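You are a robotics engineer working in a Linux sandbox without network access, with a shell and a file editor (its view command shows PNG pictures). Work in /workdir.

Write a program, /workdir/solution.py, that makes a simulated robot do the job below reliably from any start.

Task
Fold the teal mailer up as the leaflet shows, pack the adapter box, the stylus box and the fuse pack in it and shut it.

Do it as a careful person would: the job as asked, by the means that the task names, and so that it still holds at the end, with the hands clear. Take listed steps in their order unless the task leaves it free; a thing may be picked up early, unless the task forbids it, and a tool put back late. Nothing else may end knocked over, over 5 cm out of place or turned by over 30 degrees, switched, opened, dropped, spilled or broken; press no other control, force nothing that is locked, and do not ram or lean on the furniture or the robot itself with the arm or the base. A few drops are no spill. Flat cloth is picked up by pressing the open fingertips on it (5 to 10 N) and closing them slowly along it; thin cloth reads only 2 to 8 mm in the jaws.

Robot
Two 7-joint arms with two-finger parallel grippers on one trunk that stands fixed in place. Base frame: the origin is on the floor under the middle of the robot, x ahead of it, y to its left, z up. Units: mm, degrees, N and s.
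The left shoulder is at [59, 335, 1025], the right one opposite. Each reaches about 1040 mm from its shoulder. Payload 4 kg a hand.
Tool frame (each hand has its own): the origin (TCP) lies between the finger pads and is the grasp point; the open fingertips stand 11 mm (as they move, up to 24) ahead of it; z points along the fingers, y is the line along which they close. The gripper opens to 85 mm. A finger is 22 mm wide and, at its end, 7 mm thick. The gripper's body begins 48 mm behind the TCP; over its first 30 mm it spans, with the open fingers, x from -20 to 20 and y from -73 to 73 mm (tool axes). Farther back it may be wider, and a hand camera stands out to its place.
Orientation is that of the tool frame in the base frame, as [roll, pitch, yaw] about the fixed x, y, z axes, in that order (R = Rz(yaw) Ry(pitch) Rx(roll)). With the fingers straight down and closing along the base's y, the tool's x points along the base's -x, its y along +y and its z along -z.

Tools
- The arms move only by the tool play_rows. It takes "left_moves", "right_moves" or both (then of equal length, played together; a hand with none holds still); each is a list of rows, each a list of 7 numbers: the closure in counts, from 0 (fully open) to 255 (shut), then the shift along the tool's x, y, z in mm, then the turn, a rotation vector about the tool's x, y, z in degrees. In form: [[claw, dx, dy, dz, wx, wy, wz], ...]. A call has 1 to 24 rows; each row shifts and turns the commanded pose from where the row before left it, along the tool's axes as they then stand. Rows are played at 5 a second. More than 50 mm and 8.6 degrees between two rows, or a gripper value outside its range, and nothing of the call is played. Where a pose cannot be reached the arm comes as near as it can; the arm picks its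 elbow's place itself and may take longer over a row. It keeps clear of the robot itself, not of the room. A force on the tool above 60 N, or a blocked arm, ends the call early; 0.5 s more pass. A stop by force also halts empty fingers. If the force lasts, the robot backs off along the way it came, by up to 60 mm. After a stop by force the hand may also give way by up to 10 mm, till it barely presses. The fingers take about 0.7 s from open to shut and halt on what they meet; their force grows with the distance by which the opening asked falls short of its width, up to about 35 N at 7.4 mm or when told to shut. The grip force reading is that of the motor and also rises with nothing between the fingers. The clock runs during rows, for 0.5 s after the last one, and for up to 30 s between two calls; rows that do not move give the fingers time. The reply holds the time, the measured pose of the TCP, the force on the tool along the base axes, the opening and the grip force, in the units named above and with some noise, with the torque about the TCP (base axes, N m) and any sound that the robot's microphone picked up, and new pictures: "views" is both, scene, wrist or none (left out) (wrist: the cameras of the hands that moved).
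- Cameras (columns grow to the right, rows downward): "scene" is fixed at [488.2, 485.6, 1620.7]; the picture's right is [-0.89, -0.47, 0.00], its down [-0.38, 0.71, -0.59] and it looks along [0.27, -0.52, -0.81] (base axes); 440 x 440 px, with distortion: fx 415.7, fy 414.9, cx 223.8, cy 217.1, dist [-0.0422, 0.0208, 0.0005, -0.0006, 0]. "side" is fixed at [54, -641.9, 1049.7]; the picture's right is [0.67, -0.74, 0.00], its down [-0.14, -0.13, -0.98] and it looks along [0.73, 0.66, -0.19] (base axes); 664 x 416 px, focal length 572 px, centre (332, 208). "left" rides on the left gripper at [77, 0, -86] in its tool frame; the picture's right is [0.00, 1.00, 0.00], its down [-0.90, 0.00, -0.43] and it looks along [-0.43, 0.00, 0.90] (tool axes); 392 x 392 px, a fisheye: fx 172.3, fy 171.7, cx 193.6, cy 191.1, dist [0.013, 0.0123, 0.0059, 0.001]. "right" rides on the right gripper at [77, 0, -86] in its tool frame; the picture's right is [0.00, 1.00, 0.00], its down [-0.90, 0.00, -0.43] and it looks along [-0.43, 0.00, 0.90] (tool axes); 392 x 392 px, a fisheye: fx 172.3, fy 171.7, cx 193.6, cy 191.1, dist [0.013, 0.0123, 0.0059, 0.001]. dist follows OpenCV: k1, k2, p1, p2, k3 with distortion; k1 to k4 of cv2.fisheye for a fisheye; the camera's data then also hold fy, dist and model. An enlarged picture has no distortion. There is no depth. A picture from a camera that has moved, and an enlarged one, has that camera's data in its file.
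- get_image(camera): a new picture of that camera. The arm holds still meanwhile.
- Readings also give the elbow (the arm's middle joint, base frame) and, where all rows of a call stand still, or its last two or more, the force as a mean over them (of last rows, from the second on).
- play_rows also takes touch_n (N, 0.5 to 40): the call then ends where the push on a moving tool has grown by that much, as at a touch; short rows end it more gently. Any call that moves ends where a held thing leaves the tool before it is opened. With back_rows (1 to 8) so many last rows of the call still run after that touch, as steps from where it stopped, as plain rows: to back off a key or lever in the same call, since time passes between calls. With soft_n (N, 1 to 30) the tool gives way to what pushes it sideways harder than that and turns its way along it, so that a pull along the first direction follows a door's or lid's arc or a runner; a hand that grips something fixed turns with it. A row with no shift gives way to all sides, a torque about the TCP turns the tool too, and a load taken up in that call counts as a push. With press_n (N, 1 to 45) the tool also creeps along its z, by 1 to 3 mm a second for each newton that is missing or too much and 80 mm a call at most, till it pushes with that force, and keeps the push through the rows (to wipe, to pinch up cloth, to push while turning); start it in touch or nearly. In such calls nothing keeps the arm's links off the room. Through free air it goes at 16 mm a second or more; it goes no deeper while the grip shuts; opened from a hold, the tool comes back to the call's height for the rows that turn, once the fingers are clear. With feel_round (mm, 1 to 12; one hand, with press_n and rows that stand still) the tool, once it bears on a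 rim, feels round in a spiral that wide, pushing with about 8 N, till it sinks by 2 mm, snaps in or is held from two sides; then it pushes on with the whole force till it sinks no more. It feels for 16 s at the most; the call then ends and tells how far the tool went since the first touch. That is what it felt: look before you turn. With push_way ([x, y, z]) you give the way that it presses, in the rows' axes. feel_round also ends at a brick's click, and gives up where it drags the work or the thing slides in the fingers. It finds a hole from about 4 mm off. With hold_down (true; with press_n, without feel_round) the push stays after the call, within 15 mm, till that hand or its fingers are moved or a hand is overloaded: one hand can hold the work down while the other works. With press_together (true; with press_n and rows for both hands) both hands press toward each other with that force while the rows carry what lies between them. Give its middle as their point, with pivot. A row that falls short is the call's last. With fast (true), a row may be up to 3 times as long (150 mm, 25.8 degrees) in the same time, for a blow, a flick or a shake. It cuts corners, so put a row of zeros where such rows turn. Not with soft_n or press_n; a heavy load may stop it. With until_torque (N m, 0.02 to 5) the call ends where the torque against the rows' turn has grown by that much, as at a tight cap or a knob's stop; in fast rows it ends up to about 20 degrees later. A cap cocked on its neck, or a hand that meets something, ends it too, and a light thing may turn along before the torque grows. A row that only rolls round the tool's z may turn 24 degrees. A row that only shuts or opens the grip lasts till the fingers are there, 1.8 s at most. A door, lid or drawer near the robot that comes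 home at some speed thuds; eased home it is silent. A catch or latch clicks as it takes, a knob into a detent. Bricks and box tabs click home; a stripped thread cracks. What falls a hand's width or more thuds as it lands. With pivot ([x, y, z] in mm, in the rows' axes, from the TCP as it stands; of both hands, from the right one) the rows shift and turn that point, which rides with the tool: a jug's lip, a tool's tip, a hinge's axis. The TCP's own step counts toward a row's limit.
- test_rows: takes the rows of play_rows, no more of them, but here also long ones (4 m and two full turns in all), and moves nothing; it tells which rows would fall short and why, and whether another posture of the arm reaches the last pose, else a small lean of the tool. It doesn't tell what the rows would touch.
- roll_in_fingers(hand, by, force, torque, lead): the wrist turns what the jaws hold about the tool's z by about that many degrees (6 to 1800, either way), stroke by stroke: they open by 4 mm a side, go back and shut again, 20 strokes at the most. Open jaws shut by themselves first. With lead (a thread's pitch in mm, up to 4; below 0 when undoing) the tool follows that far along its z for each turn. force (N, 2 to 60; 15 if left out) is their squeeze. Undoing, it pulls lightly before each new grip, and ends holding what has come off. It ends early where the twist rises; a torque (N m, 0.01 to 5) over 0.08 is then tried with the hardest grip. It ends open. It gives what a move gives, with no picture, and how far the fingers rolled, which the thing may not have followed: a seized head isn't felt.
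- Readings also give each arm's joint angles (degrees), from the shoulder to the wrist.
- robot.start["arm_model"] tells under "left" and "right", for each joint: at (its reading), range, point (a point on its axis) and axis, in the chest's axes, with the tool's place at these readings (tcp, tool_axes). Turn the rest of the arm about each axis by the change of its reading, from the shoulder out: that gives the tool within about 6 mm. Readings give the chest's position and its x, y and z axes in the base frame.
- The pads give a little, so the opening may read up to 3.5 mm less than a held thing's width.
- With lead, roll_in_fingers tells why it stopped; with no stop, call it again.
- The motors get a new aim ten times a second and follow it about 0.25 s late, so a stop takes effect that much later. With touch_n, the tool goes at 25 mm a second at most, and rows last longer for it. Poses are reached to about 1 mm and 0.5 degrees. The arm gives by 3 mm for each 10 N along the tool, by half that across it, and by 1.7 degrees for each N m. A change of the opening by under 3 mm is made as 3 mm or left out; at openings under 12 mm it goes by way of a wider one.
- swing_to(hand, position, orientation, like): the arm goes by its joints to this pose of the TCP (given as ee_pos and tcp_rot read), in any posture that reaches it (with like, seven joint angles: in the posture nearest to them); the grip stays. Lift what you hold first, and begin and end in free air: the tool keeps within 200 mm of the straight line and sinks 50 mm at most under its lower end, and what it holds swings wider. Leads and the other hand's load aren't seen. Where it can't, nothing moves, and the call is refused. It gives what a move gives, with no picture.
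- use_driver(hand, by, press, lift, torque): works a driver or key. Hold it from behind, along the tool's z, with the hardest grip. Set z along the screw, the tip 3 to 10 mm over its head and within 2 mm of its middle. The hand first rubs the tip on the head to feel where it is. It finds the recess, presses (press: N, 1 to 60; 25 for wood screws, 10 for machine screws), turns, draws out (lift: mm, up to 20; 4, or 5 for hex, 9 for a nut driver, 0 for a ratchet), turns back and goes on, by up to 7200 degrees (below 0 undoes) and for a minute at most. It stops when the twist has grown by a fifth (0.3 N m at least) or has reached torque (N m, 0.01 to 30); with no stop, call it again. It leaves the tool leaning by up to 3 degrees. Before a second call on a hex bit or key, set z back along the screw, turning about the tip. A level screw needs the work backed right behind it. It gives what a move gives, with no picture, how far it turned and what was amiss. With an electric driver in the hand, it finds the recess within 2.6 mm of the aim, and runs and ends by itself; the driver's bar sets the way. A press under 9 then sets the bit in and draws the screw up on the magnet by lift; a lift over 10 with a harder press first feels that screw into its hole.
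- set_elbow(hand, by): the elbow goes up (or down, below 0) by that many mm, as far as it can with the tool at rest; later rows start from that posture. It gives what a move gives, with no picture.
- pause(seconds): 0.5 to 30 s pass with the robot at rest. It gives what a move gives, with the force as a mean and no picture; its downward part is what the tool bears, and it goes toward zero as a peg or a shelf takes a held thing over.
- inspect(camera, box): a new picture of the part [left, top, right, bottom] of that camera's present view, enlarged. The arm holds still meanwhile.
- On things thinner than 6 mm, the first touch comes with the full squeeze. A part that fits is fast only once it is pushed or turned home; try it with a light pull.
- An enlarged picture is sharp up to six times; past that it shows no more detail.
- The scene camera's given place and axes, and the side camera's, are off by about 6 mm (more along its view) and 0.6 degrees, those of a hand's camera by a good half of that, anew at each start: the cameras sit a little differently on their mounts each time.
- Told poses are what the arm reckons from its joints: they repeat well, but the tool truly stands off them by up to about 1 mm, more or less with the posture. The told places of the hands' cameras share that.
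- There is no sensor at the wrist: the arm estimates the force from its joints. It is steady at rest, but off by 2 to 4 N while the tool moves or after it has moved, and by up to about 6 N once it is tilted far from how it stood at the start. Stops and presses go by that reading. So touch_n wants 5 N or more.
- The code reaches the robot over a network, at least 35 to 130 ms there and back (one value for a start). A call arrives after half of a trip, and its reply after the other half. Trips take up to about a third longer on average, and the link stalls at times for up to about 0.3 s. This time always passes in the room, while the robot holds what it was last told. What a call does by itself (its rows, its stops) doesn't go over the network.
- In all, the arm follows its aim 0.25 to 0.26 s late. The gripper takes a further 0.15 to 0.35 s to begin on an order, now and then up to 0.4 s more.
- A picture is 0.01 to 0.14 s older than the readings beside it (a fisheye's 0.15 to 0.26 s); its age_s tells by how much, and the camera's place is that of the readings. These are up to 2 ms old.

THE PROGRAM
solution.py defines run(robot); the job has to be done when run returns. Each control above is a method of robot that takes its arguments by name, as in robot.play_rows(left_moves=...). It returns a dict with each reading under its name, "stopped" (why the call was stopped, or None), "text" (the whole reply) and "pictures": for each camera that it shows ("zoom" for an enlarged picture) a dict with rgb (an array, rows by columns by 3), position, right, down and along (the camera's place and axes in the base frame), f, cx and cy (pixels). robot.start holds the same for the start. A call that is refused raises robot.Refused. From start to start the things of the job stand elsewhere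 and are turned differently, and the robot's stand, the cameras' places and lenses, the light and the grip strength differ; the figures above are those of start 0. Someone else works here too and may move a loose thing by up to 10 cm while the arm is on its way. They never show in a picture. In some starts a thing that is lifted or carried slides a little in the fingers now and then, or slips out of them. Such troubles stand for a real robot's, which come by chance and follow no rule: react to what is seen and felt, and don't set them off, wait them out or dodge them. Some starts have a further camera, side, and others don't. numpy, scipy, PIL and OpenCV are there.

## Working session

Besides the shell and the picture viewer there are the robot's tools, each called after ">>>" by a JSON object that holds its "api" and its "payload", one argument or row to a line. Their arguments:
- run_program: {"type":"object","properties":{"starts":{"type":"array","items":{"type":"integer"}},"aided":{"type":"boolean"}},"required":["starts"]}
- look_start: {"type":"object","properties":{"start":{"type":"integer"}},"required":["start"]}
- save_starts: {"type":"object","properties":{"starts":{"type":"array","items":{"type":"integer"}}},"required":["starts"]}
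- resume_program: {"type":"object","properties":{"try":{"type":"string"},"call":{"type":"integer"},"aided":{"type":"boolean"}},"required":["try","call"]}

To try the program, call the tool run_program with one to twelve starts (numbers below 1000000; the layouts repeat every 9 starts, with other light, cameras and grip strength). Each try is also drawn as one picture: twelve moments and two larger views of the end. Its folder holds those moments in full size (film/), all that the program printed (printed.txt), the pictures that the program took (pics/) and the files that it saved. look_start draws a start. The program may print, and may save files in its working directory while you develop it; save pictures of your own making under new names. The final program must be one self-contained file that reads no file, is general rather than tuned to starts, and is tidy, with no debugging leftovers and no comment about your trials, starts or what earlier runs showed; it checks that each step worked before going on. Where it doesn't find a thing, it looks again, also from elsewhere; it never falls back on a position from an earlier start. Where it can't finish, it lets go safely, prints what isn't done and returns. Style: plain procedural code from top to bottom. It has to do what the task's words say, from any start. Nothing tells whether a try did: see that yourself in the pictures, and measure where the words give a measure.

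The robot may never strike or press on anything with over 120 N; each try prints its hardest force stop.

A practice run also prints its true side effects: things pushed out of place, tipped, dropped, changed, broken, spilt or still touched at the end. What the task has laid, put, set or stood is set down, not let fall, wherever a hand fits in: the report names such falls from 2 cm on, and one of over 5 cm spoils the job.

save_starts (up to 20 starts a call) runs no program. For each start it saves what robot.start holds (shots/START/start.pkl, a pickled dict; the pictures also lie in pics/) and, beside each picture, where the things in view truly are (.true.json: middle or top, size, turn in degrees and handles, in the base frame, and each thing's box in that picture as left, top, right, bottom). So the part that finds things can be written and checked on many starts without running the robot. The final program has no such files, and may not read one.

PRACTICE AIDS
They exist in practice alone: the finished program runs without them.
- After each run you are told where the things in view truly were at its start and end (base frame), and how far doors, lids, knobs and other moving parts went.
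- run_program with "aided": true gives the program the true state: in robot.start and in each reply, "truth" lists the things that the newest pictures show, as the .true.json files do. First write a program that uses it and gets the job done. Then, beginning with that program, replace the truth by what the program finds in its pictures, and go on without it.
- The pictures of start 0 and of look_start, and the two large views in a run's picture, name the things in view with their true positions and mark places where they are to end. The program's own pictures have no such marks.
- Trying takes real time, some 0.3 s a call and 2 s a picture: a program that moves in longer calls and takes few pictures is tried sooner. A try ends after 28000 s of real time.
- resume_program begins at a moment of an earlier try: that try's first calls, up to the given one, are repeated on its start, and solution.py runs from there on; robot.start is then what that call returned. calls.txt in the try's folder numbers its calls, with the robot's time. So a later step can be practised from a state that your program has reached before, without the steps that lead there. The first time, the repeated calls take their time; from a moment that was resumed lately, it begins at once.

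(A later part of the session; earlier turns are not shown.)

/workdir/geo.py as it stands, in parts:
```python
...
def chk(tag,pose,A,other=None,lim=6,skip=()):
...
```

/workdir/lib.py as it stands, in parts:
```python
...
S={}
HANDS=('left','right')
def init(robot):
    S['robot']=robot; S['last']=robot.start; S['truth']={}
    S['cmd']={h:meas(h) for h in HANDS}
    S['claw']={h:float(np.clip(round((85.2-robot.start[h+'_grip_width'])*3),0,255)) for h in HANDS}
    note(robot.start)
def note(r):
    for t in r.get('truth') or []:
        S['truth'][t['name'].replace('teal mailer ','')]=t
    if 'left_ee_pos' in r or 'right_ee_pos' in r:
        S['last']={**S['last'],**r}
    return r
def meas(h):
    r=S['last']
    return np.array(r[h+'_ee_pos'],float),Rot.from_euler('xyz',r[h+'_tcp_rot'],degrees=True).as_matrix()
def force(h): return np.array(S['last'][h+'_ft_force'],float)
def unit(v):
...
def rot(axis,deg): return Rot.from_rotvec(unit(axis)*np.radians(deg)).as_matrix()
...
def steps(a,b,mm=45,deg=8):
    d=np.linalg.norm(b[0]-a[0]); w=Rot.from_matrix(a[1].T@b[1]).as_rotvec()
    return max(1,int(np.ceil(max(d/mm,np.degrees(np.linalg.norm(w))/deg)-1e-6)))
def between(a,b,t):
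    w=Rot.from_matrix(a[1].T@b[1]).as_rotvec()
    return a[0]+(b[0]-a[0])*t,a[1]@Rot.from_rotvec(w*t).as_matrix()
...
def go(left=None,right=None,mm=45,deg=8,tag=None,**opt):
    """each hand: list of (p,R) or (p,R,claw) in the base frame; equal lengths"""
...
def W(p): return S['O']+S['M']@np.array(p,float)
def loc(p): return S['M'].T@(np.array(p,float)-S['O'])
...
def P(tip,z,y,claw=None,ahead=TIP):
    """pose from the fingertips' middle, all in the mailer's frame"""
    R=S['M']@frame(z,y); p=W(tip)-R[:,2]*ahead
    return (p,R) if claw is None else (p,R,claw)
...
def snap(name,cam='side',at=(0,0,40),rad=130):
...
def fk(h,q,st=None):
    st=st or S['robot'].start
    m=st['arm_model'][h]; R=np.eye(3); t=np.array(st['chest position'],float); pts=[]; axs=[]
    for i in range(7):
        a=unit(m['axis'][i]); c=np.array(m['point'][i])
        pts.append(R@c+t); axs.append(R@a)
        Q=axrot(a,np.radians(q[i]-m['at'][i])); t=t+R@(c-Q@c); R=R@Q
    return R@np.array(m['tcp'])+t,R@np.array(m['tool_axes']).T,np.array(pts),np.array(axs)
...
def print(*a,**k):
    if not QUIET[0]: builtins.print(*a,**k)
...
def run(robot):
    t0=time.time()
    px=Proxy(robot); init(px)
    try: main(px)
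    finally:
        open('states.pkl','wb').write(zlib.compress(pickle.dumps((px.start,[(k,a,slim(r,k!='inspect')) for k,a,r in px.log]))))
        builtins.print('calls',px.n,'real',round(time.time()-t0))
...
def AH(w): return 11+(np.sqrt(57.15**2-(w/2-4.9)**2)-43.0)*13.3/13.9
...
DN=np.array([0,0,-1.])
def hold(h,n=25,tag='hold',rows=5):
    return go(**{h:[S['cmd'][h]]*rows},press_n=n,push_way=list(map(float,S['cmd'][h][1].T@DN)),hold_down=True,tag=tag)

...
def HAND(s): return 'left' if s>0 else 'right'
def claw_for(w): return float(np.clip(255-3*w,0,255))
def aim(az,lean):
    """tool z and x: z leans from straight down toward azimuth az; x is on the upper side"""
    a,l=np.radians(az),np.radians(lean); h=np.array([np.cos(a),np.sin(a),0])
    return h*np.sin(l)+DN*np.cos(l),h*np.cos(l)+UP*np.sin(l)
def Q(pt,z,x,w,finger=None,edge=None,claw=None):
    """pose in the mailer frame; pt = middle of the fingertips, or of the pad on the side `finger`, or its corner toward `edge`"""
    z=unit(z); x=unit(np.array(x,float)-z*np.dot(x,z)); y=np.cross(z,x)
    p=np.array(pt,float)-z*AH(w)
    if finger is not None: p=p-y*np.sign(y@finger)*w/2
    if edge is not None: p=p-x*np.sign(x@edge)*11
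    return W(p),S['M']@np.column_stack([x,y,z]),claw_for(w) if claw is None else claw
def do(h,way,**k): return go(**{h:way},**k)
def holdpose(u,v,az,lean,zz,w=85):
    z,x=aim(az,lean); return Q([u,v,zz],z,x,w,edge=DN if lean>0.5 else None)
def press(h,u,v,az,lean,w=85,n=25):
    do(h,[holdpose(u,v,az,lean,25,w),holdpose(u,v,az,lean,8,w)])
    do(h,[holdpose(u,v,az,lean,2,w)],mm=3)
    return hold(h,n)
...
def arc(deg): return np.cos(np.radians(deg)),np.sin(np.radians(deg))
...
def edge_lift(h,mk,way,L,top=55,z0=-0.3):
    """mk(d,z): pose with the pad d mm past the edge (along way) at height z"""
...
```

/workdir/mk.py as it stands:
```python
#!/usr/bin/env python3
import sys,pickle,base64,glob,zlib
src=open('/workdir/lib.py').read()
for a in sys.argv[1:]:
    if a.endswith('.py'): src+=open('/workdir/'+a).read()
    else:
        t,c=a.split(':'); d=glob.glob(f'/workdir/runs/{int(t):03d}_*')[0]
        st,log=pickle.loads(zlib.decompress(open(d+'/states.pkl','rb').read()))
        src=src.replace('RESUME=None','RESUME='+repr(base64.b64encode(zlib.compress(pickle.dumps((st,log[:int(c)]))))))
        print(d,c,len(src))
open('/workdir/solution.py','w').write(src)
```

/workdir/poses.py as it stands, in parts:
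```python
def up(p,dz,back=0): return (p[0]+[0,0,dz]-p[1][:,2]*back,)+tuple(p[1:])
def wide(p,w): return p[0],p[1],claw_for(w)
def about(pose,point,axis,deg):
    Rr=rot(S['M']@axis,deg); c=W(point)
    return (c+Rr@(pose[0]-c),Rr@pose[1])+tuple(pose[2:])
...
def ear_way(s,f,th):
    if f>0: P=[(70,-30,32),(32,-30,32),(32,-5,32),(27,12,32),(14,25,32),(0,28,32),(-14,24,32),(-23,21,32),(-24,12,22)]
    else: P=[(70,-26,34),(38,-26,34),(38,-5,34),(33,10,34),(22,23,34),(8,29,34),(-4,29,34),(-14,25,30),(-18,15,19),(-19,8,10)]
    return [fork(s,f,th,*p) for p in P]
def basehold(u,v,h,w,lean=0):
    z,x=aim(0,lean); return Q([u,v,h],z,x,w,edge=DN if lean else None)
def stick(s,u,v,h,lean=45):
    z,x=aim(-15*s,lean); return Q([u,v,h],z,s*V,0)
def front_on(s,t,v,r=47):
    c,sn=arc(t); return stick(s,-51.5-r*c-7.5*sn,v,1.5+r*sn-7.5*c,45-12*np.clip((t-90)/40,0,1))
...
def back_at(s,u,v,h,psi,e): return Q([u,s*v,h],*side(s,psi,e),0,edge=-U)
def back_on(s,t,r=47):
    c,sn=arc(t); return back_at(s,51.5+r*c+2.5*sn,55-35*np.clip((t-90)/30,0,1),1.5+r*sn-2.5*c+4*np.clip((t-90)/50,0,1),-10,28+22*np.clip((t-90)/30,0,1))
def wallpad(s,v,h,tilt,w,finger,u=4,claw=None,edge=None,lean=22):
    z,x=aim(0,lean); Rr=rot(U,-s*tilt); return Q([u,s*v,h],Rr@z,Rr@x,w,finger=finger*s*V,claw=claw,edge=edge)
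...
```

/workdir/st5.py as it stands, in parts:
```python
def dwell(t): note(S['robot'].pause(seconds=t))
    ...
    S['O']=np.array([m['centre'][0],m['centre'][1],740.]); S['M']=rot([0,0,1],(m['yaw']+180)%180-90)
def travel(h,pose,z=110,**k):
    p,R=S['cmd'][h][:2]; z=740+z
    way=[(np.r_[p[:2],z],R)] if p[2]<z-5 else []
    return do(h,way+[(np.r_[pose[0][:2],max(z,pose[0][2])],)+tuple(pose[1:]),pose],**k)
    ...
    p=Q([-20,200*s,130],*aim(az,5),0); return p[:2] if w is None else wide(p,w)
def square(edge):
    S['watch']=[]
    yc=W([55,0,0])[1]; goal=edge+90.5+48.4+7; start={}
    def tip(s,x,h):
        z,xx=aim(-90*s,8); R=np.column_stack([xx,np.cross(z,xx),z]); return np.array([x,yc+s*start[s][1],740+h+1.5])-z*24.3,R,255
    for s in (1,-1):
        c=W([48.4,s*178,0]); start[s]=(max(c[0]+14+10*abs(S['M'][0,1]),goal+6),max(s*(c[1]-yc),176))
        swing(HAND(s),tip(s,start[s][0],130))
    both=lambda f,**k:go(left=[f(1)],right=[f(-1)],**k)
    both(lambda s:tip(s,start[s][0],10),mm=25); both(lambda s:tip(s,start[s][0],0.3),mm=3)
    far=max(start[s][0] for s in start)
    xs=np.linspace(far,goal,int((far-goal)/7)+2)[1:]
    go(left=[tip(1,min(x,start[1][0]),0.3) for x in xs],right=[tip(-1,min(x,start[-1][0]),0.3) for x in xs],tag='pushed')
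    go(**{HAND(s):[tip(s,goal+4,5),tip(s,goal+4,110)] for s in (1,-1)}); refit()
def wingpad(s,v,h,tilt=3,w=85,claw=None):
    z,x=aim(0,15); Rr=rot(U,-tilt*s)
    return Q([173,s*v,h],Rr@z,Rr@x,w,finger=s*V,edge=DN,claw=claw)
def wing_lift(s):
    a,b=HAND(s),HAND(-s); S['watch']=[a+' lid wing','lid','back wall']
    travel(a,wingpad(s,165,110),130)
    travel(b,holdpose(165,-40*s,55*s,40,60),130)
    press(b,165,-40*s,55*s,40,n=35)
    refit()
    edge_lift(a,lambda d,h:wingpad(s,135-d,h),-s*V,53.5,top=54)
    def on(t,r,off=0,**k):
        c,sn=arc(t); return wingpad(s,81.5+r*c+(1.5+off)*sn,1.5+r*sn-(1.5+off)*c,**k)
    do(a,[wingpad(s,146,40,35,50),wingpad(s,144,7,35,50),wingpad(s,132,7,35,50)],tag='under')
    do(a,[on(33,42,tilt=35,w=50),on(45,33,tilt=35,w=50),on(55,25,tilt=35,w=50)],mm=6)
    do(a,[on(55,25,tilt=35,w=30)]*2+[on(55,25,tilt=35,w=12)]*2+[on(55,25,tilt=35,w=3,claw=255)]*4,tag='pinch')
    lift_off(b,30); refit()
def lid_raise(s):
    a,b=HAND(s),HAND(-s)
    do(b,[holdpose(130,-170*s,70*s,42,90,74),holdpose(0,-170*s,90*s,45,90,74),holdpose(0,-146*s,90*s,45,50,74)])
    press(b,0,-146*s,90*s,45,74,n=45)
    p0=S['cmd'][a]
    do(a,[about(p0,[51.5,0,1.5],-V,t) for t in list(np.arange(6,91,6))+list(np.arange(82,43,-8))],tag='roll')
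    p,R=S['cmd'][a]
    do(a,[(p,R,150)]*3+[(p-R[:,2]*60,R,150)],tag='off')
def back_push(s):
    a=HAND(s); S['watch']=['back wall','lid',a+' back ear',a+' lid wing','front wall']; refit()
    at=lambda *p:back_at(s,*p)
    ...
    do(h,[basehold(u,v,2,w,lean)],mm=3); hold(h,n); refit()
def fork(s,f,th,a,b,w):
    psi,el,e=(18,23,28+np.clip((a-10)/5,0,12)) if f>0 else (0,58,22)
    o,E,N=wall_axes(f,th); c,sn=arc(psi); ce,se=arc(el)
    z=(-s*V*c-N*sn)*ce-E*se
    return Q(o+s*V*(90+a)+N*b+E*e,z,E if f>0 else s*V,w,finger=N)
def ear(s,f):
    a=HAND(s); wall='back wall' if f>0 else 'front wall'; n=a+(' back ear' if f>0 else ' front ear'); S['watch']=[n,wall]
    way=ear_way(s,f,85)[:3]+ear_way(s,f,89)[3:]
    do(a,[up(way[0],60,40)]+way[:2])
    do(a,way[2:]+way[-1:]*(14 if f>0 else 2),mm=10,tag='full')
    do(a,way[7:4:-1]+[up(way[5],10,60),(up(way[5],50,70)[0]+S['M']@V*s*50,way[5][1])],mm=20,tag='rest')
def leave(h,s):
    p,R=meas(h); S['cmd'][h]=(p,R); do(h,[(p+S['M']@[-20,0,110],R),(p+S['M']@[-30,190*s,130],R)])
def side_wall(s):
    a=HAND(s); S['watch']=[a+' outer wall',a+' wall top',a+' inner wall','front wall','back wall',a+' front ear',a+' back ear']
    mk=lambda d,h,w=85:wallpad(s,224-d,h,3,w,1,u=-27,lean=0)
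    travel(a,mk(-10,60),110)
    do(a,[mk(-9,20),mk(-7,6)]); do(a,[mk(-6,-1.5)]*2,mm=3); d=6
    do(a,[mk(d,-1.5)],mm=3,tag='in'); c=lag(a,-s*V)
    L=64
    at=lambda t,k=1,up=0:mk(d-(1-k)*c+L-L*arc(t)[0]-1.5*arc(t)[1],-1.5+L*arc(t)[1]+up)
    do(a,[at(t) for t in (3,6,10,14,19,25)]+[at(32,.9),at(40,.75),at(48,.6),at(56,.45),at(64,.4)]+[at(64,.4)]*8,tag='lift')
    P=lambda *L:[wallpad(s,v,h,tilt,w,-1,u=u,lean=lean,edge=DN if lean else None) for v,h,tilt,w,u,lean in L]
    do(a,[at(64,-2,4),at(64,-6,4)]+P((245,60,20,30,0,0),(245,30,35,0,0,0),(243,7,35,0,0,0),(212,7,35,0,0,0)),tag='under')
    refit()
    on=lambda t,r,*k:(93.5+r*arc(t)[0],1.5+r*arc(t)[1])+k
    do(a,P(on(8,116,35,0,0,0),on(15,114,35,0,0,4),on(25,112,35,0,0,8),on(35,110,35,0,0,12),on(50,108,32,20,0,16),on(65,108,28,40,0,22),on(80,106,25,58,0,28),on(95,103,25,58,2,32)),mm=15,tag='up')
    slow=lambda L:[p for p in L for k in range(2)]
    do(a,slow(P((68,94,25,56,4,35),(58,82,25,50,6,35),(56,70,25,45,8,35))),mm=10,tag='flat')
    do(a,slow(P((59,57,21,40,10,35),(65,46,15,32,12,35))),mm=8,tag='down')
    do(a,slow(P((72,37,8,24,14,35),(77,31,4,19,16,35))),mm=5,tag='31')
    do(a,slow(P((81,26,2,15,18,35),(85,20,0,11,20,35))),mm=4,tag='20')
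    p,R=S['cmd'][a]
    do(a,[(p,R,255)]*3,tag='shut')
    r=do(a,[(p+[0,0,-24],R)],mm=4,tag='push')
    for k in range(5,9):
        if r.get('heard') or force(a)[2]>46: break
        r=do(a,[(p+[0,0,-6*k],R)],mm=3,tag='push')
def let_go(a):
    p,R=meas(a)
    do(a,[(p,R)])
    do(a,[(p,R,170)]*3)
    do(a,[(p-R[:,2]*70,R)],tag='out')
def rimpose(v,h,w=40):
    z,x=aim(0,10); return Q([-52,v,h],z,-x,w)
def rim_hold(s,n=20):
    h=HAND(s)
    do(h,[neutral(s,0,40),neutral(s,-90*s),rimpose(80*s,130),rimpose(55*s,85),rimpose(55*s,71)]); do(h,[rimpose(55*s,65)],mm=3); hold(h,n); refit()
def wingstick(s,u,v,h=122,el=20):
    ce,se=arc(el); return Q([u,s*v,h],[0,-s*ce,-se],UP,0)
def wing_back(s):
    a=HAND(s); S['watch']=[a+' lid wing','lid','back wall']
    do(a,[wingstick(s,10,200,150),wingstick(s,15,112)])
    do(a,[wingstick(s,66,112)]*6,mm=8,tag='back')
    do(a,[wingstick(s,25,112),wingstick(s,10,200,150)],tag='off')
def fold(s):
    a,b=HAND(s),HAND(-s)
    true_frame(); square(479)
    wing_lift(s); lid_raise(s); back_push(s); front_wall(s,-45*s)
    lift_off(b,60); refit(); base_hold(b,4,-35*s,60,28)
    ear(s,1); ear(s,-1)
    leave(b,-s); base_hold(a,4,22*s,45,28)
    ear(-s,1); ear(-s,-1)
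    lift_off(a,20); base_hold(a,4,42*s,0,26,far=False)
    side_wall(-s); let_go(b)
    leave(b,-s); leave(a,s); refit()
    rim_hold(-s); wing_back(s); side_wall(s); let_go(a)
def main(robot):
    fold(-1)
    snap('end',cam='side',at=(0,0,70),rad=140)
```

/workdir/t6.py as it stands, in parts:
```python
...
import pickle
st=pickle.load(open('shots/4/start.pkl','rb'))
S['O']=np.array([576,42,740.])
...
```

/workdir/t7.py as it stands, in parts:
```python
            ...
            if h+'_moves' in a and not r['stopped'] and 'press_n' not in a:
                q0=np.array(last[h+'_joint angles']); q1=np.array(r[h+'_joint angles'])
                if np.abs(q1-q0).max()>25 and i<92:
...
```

```bash
cd /workdir
cat > ent.py <<'E'
LIM=np.array([175,126,175,145,175,117,175.])
def toward(h,q,p,R,n=2,q3=None):
    q=np.array(q,float)
    for i in range(n):
        x,Qm,pts,axs=fk(h,q,S.get('st'))
        e=np.r_[(p-x)/300,Rot.from_matrix(R@Qm.T).as_rotvec()]
        J=np.vstack([np.cross(axs,x-pts).T/300,axs.T])
        if q3 is not None: J=np.vstack([J,np.eye(7)[2]*.3]); e=np.r_[e,.3*np.radians(q3-q[2])]
        d=J.T@np.linalg.solve(J@J.T+1e-4*np.eye(len(e)),e)
        q+=np.degrees(d*min(1,.5/(np.abs(d).max()+1e-9)))
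    return q,np.linalg.norm(e[:6])
def plan(h,way):
    best=None; p,R=way[0][:2]; sg=1 if h=='left' else -1
    az=-sg*np.degrees(np.arctan2(p[1]-R[1,2]*300-sg*335,p[0]-R[0,2]*300-60))
    path=[between(a,b,(j+1)/k) for a,b in zip(way,way[1:]) for k in [steps(a,b,60,12)] for j in range(k)]
    for q3 in (-35,-65,-10,20):
        q,e=toward(h,[az-15,45,q3,85,0,50,0],p,R,25,q3)
        for flip in (0,1):
            q0=(q+flip*np.array([0,0,0,0,180,-2*q[5],180])+180)%360-180
            if e>.01 or q0[3]<0: continue
            qq=q0; room=(LIM-np.abs(qq)).min(); miss=0
            for pp,RR in path:
                qq,e2=toward(h,qq,pp,RR); room=min(room,(LIM-np.abs(qq)).min(),qq[3]+5)
                if room<-10: break
            score=min(room,25)-abs(q3+35)*.05-2*(q0[5]<0)
            if best is None or score>best[0]: best=(score,q0,room)
        if best and best[0]>22: break
    return best
def lifted(pose,high):
    p=np.array(pose[0]); p[2]=max(p[2],764+high); p[0]=min(p[0],620); return p,pose[1]
def rise(h,high=260):
    p,R=meas(h) if S.get('loose',{}).pop(h,0) else S['cmd'][h][:2]
    S['cmd'][h]=(p,R)
    if p[2]<760+high: do(h,[(np.r_[p[:2],min(p[2]+60,764+high)],R),lifted((p,R),high)])
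def enter(h,way,high=260):
    rise(h,high); top=lifted(way[0],high)
    sc,q,room=plan(h,[top]+list(way)+[lifted(way[-1],high)])
    r=note(S['robot'].swing_to(hand=h,position=[float(x) for x in top[0]],orientation=[float(x) for x in Rot.from_matrix(top[1]).as_euler('xyz',degrees=True)],like=[float(x) for x in q]))
    S['cmd'][h]=top
    if room<12 or np.abs(q-r[h+'_joint angles']).max()>15 or r['stopped']: print('ENTER',h,'room',round(room),np.round(q),r[h+'_joint angles'],r['stopped'])
def unhold(h,dz=50):
    p,R=S['cmd'][h]; do(h,[(p+[0,0,dz],R)]); S['cmd'][h]=meas(h)
def park(h,s,high=260):
    p,R=S['cmd'][h][:2]; q=loc(p)
    do(h,[(W([min(q[0],-20),q[1],max(q[2],140)]),R),(W([-20,s*max(230,s*q[1]),200]),R)])
E
python3 - <<'E'
s=open('/workdir/st5.py').read()
head=s[:s.index('def travel')]
body='''def square(edge):
    S['watch']=[]
    yc=W([55,0,0])[1]; goal=edge+90.5+48.4+7; start={}
    def tip(s,x,h):
        z,xx=aim(-90*s,8); R=np.column_stack([xx,np.cross(z,xx),z]); return np.array([x,yc+s*start[s][1],740+h+1.5])-z*24.3,R,255
    for s in (1,-1):
        c=W([48.4,s*178,0]); start[s]=(max(c[0]+14+10*abs(S['M'][0,1]),goal+6),max(s*(c[1]-yc),176))
        enter(HAND(s),[tip(s,start[s][0],10),tip(s,goal,0)],130)
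    both=lambda f,**k:go(left=[f(1)],right=[f(-1)],**k)
    both(lambda s:tip(s,start[s][0],10),mm=25); both(lambda s:tip(s,start[s][0],0.3),mm=3)
    far=max(start[s][0] for s in start)
    xs=np.linspace(far,goal,int((far-goal)/7)+2)[1:]
    go(left=[tip(1,min(x,start[1][0]),0.3) for x in xs],right=[tip(-1,min(x,start[-1][0]),0.3) for x in xs],tag='pushed')
    go(**{HAND(s):[tip(s,goal+4,5),tip(s,goal+4,130)] for s in (1,-1)}); refit()
def wingpad(s,v,h,tilt=3,w=85,claw=None):
    z,x=aim(0,15); Rr=rot(U,-tilt*s)
    return Q([173,s*v,h],Rr@z,Rr@x,w,finger=s*V,edge=DN,claw=claw)
def onwing(s,t,r,w,claw=None):
    c,sn=arc(t); return wingpad(s,81.5+r*c+1.5*sn,1.5+r*sn-1.5*c,35,w,claw)
def lidroll(p0,ts): return [about(p0,[51.5,0,1.5],-V,t) for t in ts]
def wing_lift(s):
    a,b=HAND(s),HAND(-s); S['watch']=[a+' lid wing','lid','back wall']
    enter(a,[wingpad(s,165,60),wingpad(s,130,0)]+lidroll(onwing(s,55,25,3),(0,30,60,90,45)),130)
    do(a,[wingpad(s,165,70)])
    enter(b,[holdpose(165,-40*s,55*s,40,h) for h in (60,0)]+[holdpose(0,-146*s,90*s,45,h) for h in (60,0)],130)
    do(b,[holdpose(165,-40*s,55*s,40,60)])
    press(b,165,-40*s,55*s,40,n=35)
    refit()
    edge_lift(a,lambda d,h:wingpad(s,135-d,h),-s*V,53.5,top=54)
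    do(a,[wingpad(s,146,40,35,50),wingpad(s,144,7,35,50),wingpad(s,132,7,35,50)],tag='under')
    do(a,[onwing(s,33,42,50),onwing(s,45,33,50),onwing(s,55,25,50)],mm=6)
    do(a,[onwing(s,55,25,30)]*2+[onwing(s,55,25,12)]*2+[onwing(s,55,25,3,255)]*4,tag='pinch')
    unhold(b); refit()
def lid_raise(s):
    a,b=HAND(s),HAND(-s)
    do(b,[holdpose(130,-170*s,70*s,42,90,74),holdpose(0,-170*s,90*s,45,90,74),holdpose(0,-146*s,90*s,45,50,74)])
    press(b,0,-146*s,90*s,45,74,n=45)
    do(a,lidroll(S['cmd'][a],list(np.arange(6,91,6))+list(np.arange(82,43,-8))),tag='roll')
    p,R=S['cmd'][a]
    do(a,[(p,R,150)]*3+[(p-R[:,2]*60,R,150),(p-R[:,2]*60+S['M']@V*s*70,R)],tag='off')
def back_push(s):
    a=HAND(s); S['watch']=['back wall','lid',a+' back ear',a+' lid wing','front wall']; refit()
    at=lambda *p:back_at(s,*p)
    under=[at(150,215,110,20,27),at(172,170,46,20,27),at(172,65,42,20,27)]
    raise_=[at(115,62,42,8,26),at(80,55,43,-5,26),at(60,55,44,-10,28)]
    over=[back_on(s,t) for t in list(range(90,139,6))+[147,156,163,168]]
    back=[back_on(s,t) for t in range(158,87,-10)]+[at(80,55,44,-10,28),at(95,170,70,-10,28),at(95,220,120,-10,28)]
    enter(a,under+raise_+over+back)
    do(a,under,tag='under'); do(a,raise_,mm=10); do(a,over,tag='168'); dwell(6); do(a,back,tag='rel')
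def front_wall(s,v):
    a=HAND(s); S['watch']=['front wall',a+' front ear','back wall']; refit()
    under=[stick(s,-150,v,30),stick(s,-145,v,-14),stick(s,-106,v,-26)]
    over=[stick(s,-106,v,h) for h in (-18,-10,-2,4,8)]+[front_on(s,t,v) for t in list(range(26,139,8))+[147,155,160,165]]
    back=[front_on(s,t,v) for t in range(158,79,-11)]+[stick(s,-100,v,80)]
    enter(a,under+over+back)
    do(a,under); do(a,over,tag='165'); dwell(6); do(a,back,tag='rel')
def base_hold(h,u,v,w,lean=0,n=40,far=True):
    if far:
        enter(h,[basehold(u-12,v,100,w,lean),basehold(u,v,0,w,lean)]); do(h,[basehold(u-12,v,100,w,lean)])
    do(h,[basehold(u,v,30,w,lean),basehold(u,v,9,w,lean)])
    do(h,[basehold(u,v,2,w,lean)],mm=3); hold(h,n); refit()
'''
body+=s[s.index('def fork'):s.index('def ear(')]
body+='''def ear(s,f):
    a=HAND(s); wall='back wall' if f>0 else 'front wall'; n=a+(' back ear' if f>0 else ' front ear'); S['watch']=[n,wall]
    way=ear_way(s,f,85)[:3]+ear_way(s,f,89)[3:]
    come=[up(way[0],60,40)]+way[:2]
    back=way[7:4:-1]+[up(way[5],10,60),(up(way[5],50,70)[0]+S['M']@V*s*50,way[5][1])]
    enter(a,come+way[2:]+back)
    do(a,come); do(a,way[2:]+way[-1:]*(14 if f>0 else 2),mm=10,tag='full'); do(a,back,mm=20,tag='rest')
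'''
sw=s[s.index('def side_wall'):s.index('def rim_hold')]
sw=sw.replace("    travel(a,mk(-10,60),110)\n    do(a,[mk(-9,20)","    P=lambda *L:[wallpad(s,v,h,tilt,w,-1,u=u,lean=lean,edge=DN if lean else None) for v,h,tilt,w,u,lean in L]\n    enter(a,[mk(-10,60),mk(0,0),mk(40,60)]+P((245,30,35,0,0,0),(212,7,35,0,0,0),(160,85,32,20,0,16),(85,104,25,58,2,32),(56,70,25,45,8,35),(85,5,0,11,20,35),(85,60,0,11,-20,35)))\n    do(a,[mk(-10,60),mk(-9,20)")
body+=sw+'''def rim_hold(s,n=20):
    h=HAND(s); enter(h,[rimpose(55*s,85),rimpose(55*s,65)])
    do(h,[rimpose(55*s,85),rimpose(55*s,71)]); do(h,[rimpose(55*s,65)],mm=3); hold(h,n); refit()
def wingstick(s,u,v,h=122,el=20):
    ce,se=arc(el); return Q([u,s*v,h],[0,-s*ce,-se],UP,0)
def wing_back(s):
    a=HAND(s); S['watch']=[a+' lid wing','lid','back wall']
    enter(a,[wingstick(s,10,200,150),wingstick(s,66,112),wingstick(s,10,200,150)])
    do(a,[wingstick(s,10,200,150),wingstick(s,15,112)])
    do(a,[wingstick(s,66,112)]*6,mm=8,tag='back')
    do(a,[wingstick(s,25,112),wingstick(s,10,200,150)],tag='off')
def fold(s):
    a,b=HAND(s),HAND(-s)
    true_frame(); square(479)
    wing_lift(s); lid_raise(s); back_push(s); front_wall(s,-45*s)
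    unhold(b); park(a,s); refit(); base_hold(b,4,-35*s,60,28)
    ear(s,1); ear(s,-1)
    unhold(b); park(b,-s); base_hold(a,4,22*s,45,28)
    ear(-s,1); ear(-s,-1)
    unhold(a,40); base_hold(a,4,42*s,0,26,far=False)
    side_wall(-s); let_go(b)
    unhold(a); park(a,s); refit()
    rim_hold(-s); wing_back(s); side_wall(s); let_go(a)
    park(a,s); unhold(b); park(b,-s); refit()
def main(robot):
    fold(-1)
    snap('end',cam='side',at=(0,0,70),rad=140)
'''
open('/workdir/st6.py','w').write(head+body)
E
cat > fake.py <<'E'
# offline kinematic dry run: python3 fake.py y x s files...
import sys,pickle,numpy as np
y,x,sd=float(sys.argv[1]),float(sys.argv[2]),int(sys.argv[3])
src=open('lib.py').read()+''.join(open(f).read() for f in sys.argv[4:])
exec(src)
st=pickle.load(open('shots/4/start.pkl','rb'))
class Fake:
    n=0; start=st
    def __init__(s): s.q={h:np.array(st[h+'_joint angles'],float) for h in HANDS}; s.p={h:fk(h,s.q[h],st)[:2] for h in HANDS}; s.room=99
    def reply(s):
        s.n+=1; r={'stopped':None,'clock':0}
        for h in HANDS: r.update({h+'_ee_pos':s.p[h][0],h+'_tcp_rot':Rot.from_matrix(s.p[h][1]).as_euler('xyz',degrees=True),h+'_ft_force':[0,0,0],h+'_grip_width':0,h+'_joint angles':np.round(s.q[h])})
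        return r
    def pause(s,**k): return s.reply()
    def swing_to(s,hand,position,orientation,like):
        s.q[hand]=np.array(like); s.p[hand]=(np.array(position),Rot.from_euler('xyz',orientation,degrees=True).as_matrix()); return s.reply()
    def play_rows(s,**k):
        for h in HANDS:
            worst=(99,)
            for r in k.get(h+'_moves',[]):
                p,R=s.p[h]; s.p[h]=(p+R@np.array(r[1:4]),R@Rot.from_rotvec(np.radians(r[4:7])).as_matrix())
                s.q[h],e=toward(h,s.q[h],*s.p[h],3); worst=min(worst,(min((LIM-np.abs(s.q[h])).min(),s.q[h][3])-e*1e3,list(np.round(s.q[h]).astype(int).tolist())))
            if worst[0]<10:
                import inspect; builtins.print('  tight',[f.function for f in inspect.stack()[3:5]],h,round(worst[0]),worst[1])
        return s.reply()
S['st']=st; robot=Fake(); robot.start={**st,**robot.reply()}; init(robot)
def true_frame(): S['O']=np.array([x+30,y,740.]); S['M']=np.eye(3)
def refit(): S['O']=np.array([x,y,740.]); S['M']=np.eye(3)
def show(*a,**k): pass
def lag(*a): return 5
_sq=square
def square(e): _sq(x-97)
t=time.time(); fold(sd); builtins.print('done',y,x,sd,robot.n,round(time.time()-t,1))
E
for a in "60 576 -1" "-121 576 -1" "-121 576 1" "56 619 -1"; do python3 fake.py $a poses.py ent.py st6.py 2>&1 | grep -v LIMIT | cut -c1-200; done
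```

```text
  tight ['rise', 'enter'] right 8 [38, 11, 21, 124, -55, 1, -50]
done 60.0 576.0 -1 141 3.9
ENTER right room -2 [-51.  48. -35.  80. -41.  70.  22.] [-51.  48. -35.  80. -41.  70.  22.] None
  tight ['back_push', 'fold'] right -12 [-23, 94, -30, -7, -27, 122, 17]
  tight ['rise', 'enter'] right -44 [-23, 89, -33, -6, -27, 124, 12]
ENTER right room 0 [ 19.   1. -35. 130.  68.  29. 165.] [ 19.   1. -35. 130.  68.  29. 165.] None
  tight ['front_wall', 'fold'] right 0 [32, 52, -30, 145, 135, 70, 90]
  tight ['front_wall', 'fold'] right 5 [27, 55, -26, 140, 142, 66, 93]
  tight ['front_wall', 'fold'] right 6 [25, 39, -28, 139, 134, 52, 102]
  tight ['park', 'fold'] right -17 [-52, 26, -48, 129, 192, 8, 96]
  tight ['rise', 'enter'] right -18 [-59, 23, -56, 126, 192, 1, 94]
done -121.0 576.0 -1 141 4.3
  tight ['unhold', 'fold'] right -6 [31, 40, 9, 113, -90, -6, 66]
  tight ['rise', 'enter'] right 10 [-42, 15, -47, 106, -160, -37, 165]
done -121.0 576.0 1 141 3.4
done 56.0 619.0 -1 141 3.4
```

```bash
cd /workdir; for a in "-30 576 -1" "-60 576 -1" "0 619 -1"; do python3 fake.py $a poses.py ent.py st6.py 2>&1 | grep -v LIMIT | cut -c1-200; done; ./mk.py poses.py ent.py st6.py
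```

```text
done -30.0 576.0 -1 141 5.5
ENTER right room 9 [ 30.   9. -35. 122.  70.  40. 158.] [ 30.   9. -35. 122.  70.  40. 158.] None
  tight ['front_wall', 'fold'] right 9 [42, 50, -27, 136, 126, 62, 93]
  tight ['park', 'fold'] right -6 [-33, 21, -37, 131, 181, 12, 96]
  tight ['rise', 'enter'] right -9 [-47, 15, -52, 125, 183, -2, 92]
done -60.0 576.0 -1 141 6.4
ENTER right room -26 [-41.  42. -35.  92. -50.  57.  25.] [-41.  42. -35.  92. -50.  57.  25.] None
  tight ['back_push', 'fold'] right -24 [-13, 92, -26, -3, -33, 112, 12]
  tight ['rise', 'enter'] right -53 [-15, 85, -28, 5, -33, 110, 10]
done 0.0 619.0 -1 141 4.4
```

>>> {"api": "run_program", "payload": {
  "starts": [4],
  "aided": true
}}

```text
start 4: the program ran to its end; ended at 372 s after 141 calls; force stops 0; side effects: none; picture: runs/050_start4/film.png
truly, at the start (base frame, mm): teal mailer middle [612.0, 42.0, 741.0], turned -80.0 degrees; adapter box middle [686.0, 264.0, 748.0], turned -105.0 degrees; teal mailer inside top [616.0, 43.0, 743.0], turned -80.0 degrees; stylus box middle [774.0, 272.0, 748.0], turned -94.0 degrees; fuse pack middle [736.0, -339.0, 748.0], turned -124.0 degrees; teal mailer right front ear middle [550.0, -82.0, 741.0], turned to -0.0 degrees (shut 90.0, open 0.0); teal mailer right wall top middle [639.0, -115.0, 741.0], turned to -0.0 degrees (shut 90.0, open 0.0); teal mailer left inner wall middle [579.0, 233.0, 741.0], turned to -0.0 degrees (shut 90.0, open 0.0); teal mailer right outer wall middle [633.0, -81.0, 741.0], turned to -0.0 degrees (shut 90.0, open 0.0); teal mailer left front ear middle [512.0, 139.0, 741.0], turned to -0.0 degrees (shut 90.0, open 0.0); teal mailer right inner wall middle [645.0, -149.0, 741.0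], turned to -0.0 degrees (shut 90.0, open 0.0); teal mailer left wall top middle [585.0, 200.0, 741.0], turned to -0.0 degrees (shut 90.0, open 0.0); teal mailer left outer wall middle [591.0, 166.0, 741.0], turned to -0.0 degrees (shut 90.0, open 0.0); teal mailer front wall middle [530.0, 28.0, 741.0], turned to 0.0 degrees (shut 90.0, open 0.0); teal mailer right back ear middle [711.0, -55.0, 741.0], turned to 0.0 degrees (shut 90.0, open 0.0); teal mailer left back ear middle [673.0, 167.0, 741.0], turned to 0.0 degrees (shut 90.0, open 0.0)
truly, at the end (base frame, mm): teal mailer middle [580.0, 56.0, 741.0], turned -88.0 degrees; adapter box middle [686.0, 265.0, 748.0], turned -105.0 degrees; teal mailer inside top [584.0, 56.0, 743.0], turned -88.0 degrees; stylus box middle [774.0, 272.0, 748.0], turned -94.0 degrees; fuse pack middle [736.0, -339.0, 748.0], turned -124.0 degrees; teal mailer right lid wing middle [639.0, -47.0, 854.0], turned to -3.6 degrees (shut 90.0, open 0.0); teal mailer left lid wing middle [630.0, 163.0, 854.0], turned to 0.3 degrees (shut 90.0, open 0.0); teal mailer right wall top middle [583.0, -34.0, 805.0], turned to 86.1 degrees (shut 90.0, open 0.0); teal mailer left wall top middle [577.0, 146.0, 805.0], turned to 88.7 degrees (shut 90.0, open 0.0); teal mailer right outer wall middle [583.0, -38.0, 773.0], turned to 89.6 degrees (shut 90.0, open 0.0); teal mailer left outer wall middle [577.0, 149.0, 773.0], turned to 89.6 degrees (shut 90.0, open 0.0); teal mailer right front ear middle [555.0, -35.0, 771.0], turned to 89.4 degrees (shut 90.0, open 0.0); teal mailer left front ear middle [548.0, 145.0, 771.0], turned to 89.4 degrees (shut 90.0, open 0.0); teal mailer right inner wall middle [583.0, -31.0, 774.0], turned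 to 93.2 degrees (shut 90.0, open 0.0); teal mailer left inner wall middle [577.0, 142.0, 774.0], turned to 90.6 degrees (shut 90.0, open 0.0); teal mailer right back ear middle [613.0, -33.0, 772.0], turned to 89.4 degrees (shut 90.0, open 0.0)
truly, parts that move: teal mailer right front ear turns from 90 (shut) to 0 (open) degrees: -0 at the start, -24.5 to 164.7 on the way, 89.4 at the end; teal mailer right wall top turns from 90 (shut) to 0 (open) degrees: -0 at the start, -0.1 to 87.2 on the way, 86.1 at the end; teal mailer left inner wall turns from 90 (shut) to 0 (open) degrees: -0 at the start, -0 to 135.8 on the way, 90.6 at the end; teal mailer right outer wall turns from 90 (shut) to 0 (open) degrees: -0 at the start, -0.2 to 90.5 on the way, 89.6 at the end; teal mailer left front ear turns from 90 (shut) to 0 (open) degrees: -0 at the start, -24.5 to 166.9 on the way, 89.4 at the end; teal mailer right inner wall turns from 90 (shut) to 0 (open) degrees: -0 at the start, -0 to 137.1 on the way, 93.2 at the end; teal mailer left wall top turns from 90 (shut) to 0 (open) degrees: -0 at the start, -0 to 90.6 on the way, 88.7 at the end; teal mailer left outer wall turns from 90 (shut) to 0 (open) degrees: -0 at the start, -0.2 to 90.4 on the way, 89.6 at the end
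0.0 89.9 | 1,1,1 y2 t0
#99 [shut] 282s l 15,90,48 e 0,0,1 F -2,1,6 w9 | 90.4 58.5 121.0 86.2 85.5 89.9 89.9 | 1,1,1 y2 t0
#100 [push] 284s l 17,91,36 e 2,0,14 F -5,1,26 w9 | 90.4 60.8 118.8 86.3 85.5 89.9 89.9 | 1,1,1 y2 t0
#101 [push] 285s l 17,91,34 e 2,0,18 F -7,3,33 w10 | 89.7 79.9 100.4 86.3 85.5 89.4 89.4 | 1,1,1 y2 t0
#102 [push] 286s l 18,91,33 e 3,0,23 F -9,5,44 w10 <heard=click> | 89.6 89.8 90.6 88.2 88.2 89.4 89.4 | 1,1,1 y2 t0
#105 [out] 290s l -23,91,89 e 0,0,-1 F -1,2,2 w29 | 89.5 89.1 90.2 88.5 88.5 89.4 89.4 | 1,1,1 y2 t0
#112 [hold] 307s l -53,54,86 e 2,-1,-1 F -4,2,19 w42 | 89.6 88.9 90.4 90.4 88.5 89.4 89.4 | 1,0,2 y1 t0
#116 [back] 322s r 66,-135,131 e 0,0,1 F -1,0,1 w0 | -20.4 -3.9 86.8 | 0,0,2 y2 t0
#117 [off] 324s r 10,-223,157 e 0,0,-1 F 1,0,2 w0 | -3.6 -1.3 88.4 | 0,0,2 y2 t0
#122 [in] 338s r -26,-183,12 e 1,-7,1 F -1,-9,3 w86 | 0.1 0.3 0.3 90.6 88.4 86.2 87.6 | 0,-1,2 y2 t0
#123 [lift] 343s r -27,-146,69 e 0,0,0 F -1,-1,3 w85 | -0.0 14.2 53.2 90.6 88.4 86.2 87.6 | 0,0,2 y2 t0
#124 [under] 345s r 1,-226,26 e 1,0,-1 F 0,1,0 w0 | 1.7 3.6 27.3 90.6 88.4 86.2 87.6 | 0,0,2 y2 t0
#125 [up] 350s r 0,-120,112 e -1,0,-1 F 1,0,1 w58 | 68.6 13.6 53.3 90.6 88.4 88.1 87.6 | 0,0,2 y2 t0
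#126 [flat] 352s r 4,-86,82 e 0,1,-1 F 1,-1,2 w44 | 89.0 13.3 81.8 90.6 88.4 89.4 89.4 | 1,0,1 y2 t0
#127 [down] 354s r 7,-88,66 e 0,-1,-1 F 1,0,1 w34 | 85.9 10.4 122.4 90.6 88.4 89.2 89.0 | 1,0,2 y2 t0
#128 [31] 356s r 10,-86,59 e -1,2,2 F -1,1,4 w21 | 90.4 18.7 137.1 90.6 88.4 90.1 90.1 | 1,0,1 y2 t0
#129 [20] 358s r 14,-89,49 e -1,2,2 F -3,1,5 w13 | 90.5 48.8 124.8 90.6 88.4 90.2 90.1 | 1,0,1 y2 t0
#130 [shut] 359s r 15,-90,47 e 0,0,1 F 1,1,2 w9 | 90.5 57.5 121.9 90.6 88.4 89.9 89.9 | 1,0,1 y2 t0
#131 [push] 361s r 18,-91,36 e 3,0,14 F -6,-4,24 w9 | 90.4 60.2 119.4 90.6 88.4 89.9 89.9 | 1,0,1 y2 t0
#132 [push] 362s r 18,-91,36 e 3,0,19 F -8,-5,31 w9 | 90.2 63.8 116.0 90.6 88.4 89.7 89.8 | 1,0,1 y2 t0
#133 [push] 363s r 18,-90,33 e 3,0,23 F -9,-6,38 w10 <heard=click> | 89.6 86.3 94.2 90.3 88.4 89.5 89.4 | 1,0,1 y2 t0
#136 [out] 367s r -22,-91,89 e 1,0,-1 F 1,0,-2 w28 | 89.6 86.1 93.2 90.3 88.4 89.5 89.4 | 1,0,2 y2 t0
  angles end {'back wall': 89, 'front wall': 90, 'left back ear': 89, 'left front ear': 89, 'left inner wall': 91, 'left outer wall': 90, 'left wall top': 89, 'lid': -1, 'right back ear': 89, 'right front ear': 89, 'right inner wall': 93, 'right lid wing': -4, 'right outer wall': 90, 'right wall top': 86} base [0. 0. 1.] -88.0 0
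calls 141 real 574
```

```bash
cd /workdir
cat > p1.py <<'E'
def grasp(c,az,lean,h,w,opening):
    """c: base xy; az: azimuth of the camera (base)"""
    z,x=aim(az+180,lean); x=-x; R=np.column_stack([x,np.cross(z,x),z])
    return np.array([c[0],c[1],740+h+11*np.sin(np.radians(lean))])-z*AH(w),R,claw_for(opening)
def yaw(): return np.degrees(np.arctan2(S['M'][1,0],S['M'][0,0]))
def inbox(u,v,h,w,opening): return grasp(W([u,v,0]),yaw()+180,7,h,w,opening)
def pack(name,w,side):
    t=S['truth'][name]; c=np.array(t['centre'][:2]); s=1 if c[1]>S['O'][1] else -1; a=HAND(s); S['watch']=[]
    az=(t['yaw']+90*s+90)%180-90-90*s; d=2.5 if side else 6.5
    at=lambda h,o:grasp(c,az,7,h,w,o); v=24*side
    over=grasp(W([0,170*s,0]),yaw()-135*s,7,90,w,w-8)
    enter(a,[at(60,80),at(d,80),at(60,80),over,inbox(3,v,90,w,w),inbox(3,v,5,w,w)],150)
    do(a,[at(60,w+26),at(25,w+26),at(d,w+26)])
    do(a,[at(d,w-8)]*3,tag='grip')
    S['carry']=1
    do(a,[at(30,w-8),at(60,w-8),over,inbox(3,v,90,w,w-8),inbox(3,v,30,w,w-8)],tag='over')
    do(a,[inbox(3,v,d+3.5+(0 if side else 3),w,w-8)],mm=6,tag='down'); S['carry']=0
    v-=2*side
    do(a,[inbox(3,v,d+3.5+(0 if side else 3),w,w+6)]*3+[inbox(3,v,32,w,w+6)],tag='open')
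    if side:
        v0=side*(24-w/2-16.5)
        do(a,[inbox(3,v0,30,0,0)]*5+[inbox(3,v0,7,0,0)],mm=10)
        do(a,[inbox(3,19*side,7,0,0),inbox(3,14*side,8,0,0),inbox(3,10*side,30,0,0)],mm=8,tag='pushed')
    do(a,[inbox(-5,0,90,w,w)[:2],inbox(-20,200*s,150,w,w)[:2]])
def items():
    note(S['robot'].get_image(camera='scene'))
    print([(n[:4],loc(t['centre']),t['yaw'],t['tilt']) for n,t in S['truth'].items() if 'tilt' in t])
def tuckpose(s,t,w,v=56,claw=None,u=51):
    c,sn=arc(t); e=np.array([-sn,0,c])
    return Q(np.array([u,s*v,164])+38*e,-s*V-0.15*e,e,w,claw=claw)
def tuck(s):
    a=HAND(s); S['watch']=['tuck flap','lid','back wall',a+' lid wing']
    come=[tuckpose(s,0,40,170,u=55),tuckpose(s,0,40,u=55)]
    over=[tuckpose(s,t,3,claw=255) for t in range(0,125,8)]+[tuckpose(s,124,3,claw=255)]
    back=[tuckpose(s,t,3,claw=255) for t in range(116,70,-8)]
    off=[tuckpose(s,74,26)]*3+[tuckpose(s,74,26,180)]
    enter(a,come+over+back+off)
    do(a,come); do(a,[tuckpose(s,0,3,claw=255,u=55)]*4,tag='pinch')
    do(a,over[:9],tag='64'); do(a,over[9:],tag='124'); snap('tuck',at=(20,0,120),rad=130); dwell(3); do(a,back+off,tag='rest')
def onwing2(s,t):
    c,sn=arc(t); return wingstick(s,53-42*sn+12*c,85.3+42*c+1.5*sn)
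def wing(s):
    a=HAND(s); S['watch']=[a+' lid wing','lid','back wall','tuck flap']
    come=[wingstick(s,85,200,150),wingstick(s,85,125)]
    over=[onwing2(s,t) for t in range(0,149,8)]+[onwing2(s,148)]
    back=[onwing2(s,t) for t in range(138,80,-12)]+[wingstick(s,10,200,150)]
    enter(a,come+over+back)
    do(a,come+over[:7],tag='48'); do(a,over[7:],tag='148'); dwell(4); do(a,back,tag='rest')
def main(robot):
    fold(-1)
    snap('end',cam='side',at=(0,0,70),rad=140)
    items()
    pack('adapter box',46,1); refit(); pack('stylus box',44,-1); refit(); pack('fuse pack',40,0); items(); refit()
    print(list(S['truth']))
    rim_hold(1); tuck(-1); wing(-1); unhold('left'); park('left',1); refit()
    rim_hold(-1); wing(1); unhold('right'); park('right',-1); refit()
    snap('flaps',cam='side',at=(0,0,100),rad=140)
E
grep -o '"name": "teal mailer [a-z ]*"' -h shots/*/pics/*.true.json | sort | uniq -c | grep -i -E "tuck|flap|lid"
cat > t6.py <<'E'
exec(open('geo.py').read()); exec(open('poses.py').read()); exec(open('st6.py').read()); exec(open('p1.py').read())
A={'front':88,'back':88,'fear':89,'bear':89,'outer':90,'top':90,'inner':90}
for v,w in ((24,46),(22,52),(0,46),(19,0)): chk((v,w),wide(inbox(3,v,6,w,w),w),A)
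H=rimpose(55,64.5); s=-1
for t in (0,64,100,124): A['tuck']=t; chk(t,tuckpose(s,t,3),A,H,skip=('tuck',)); chk(' H',H,A,skip=('front','topL','innerL','outerL','fearL'))
A['tuck']=72
for t in (0,48,90,120,148): A['wingR']=t; chk(t,onwing2(s,t),A,H)
E
sed -i 's/def inbox(u,v,h,w,opening): return grasp(W(\[u,v,0\]),yaw()+180,7,h,w,opening)/def inbox(u,v,h,w,opening): return grasp(W([u,v,0]),yaw()+180,7,h+S["O"][2]-740,w,opening)/' p1.py; python3 t6.py
```

```text
     16 "name": "teal mailer left lid wing"
(24, 46) base:pad+ 3; topL:olink+ 3; innerL:olink+ 3
(22, 52) base:pad+ 3; topL:olink+ 3; innerL:olink+ 3
(0, 46) base:pad+ 3
(19, 0) base:pad+ 3
0 
 H 
64 
 H 
100 
 H 
124 wingR:olink- 4
 H 
0 wingR:fing- -4
48 wingR:pad- -1
90 wingR:pad+ 0
120 wingR:pad+ 1
148 wingR:fing+ 3
```

```bash
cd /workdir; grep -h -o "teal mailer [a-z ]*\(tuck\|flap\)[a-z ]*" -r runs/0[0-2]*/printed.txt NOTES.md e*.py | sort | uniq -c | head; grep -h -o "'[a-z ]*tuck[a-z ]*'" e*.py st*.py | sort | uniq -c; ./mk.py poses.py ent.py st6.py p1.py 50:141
```

```text
/workdir/runs/050_start4 141 2341493
```

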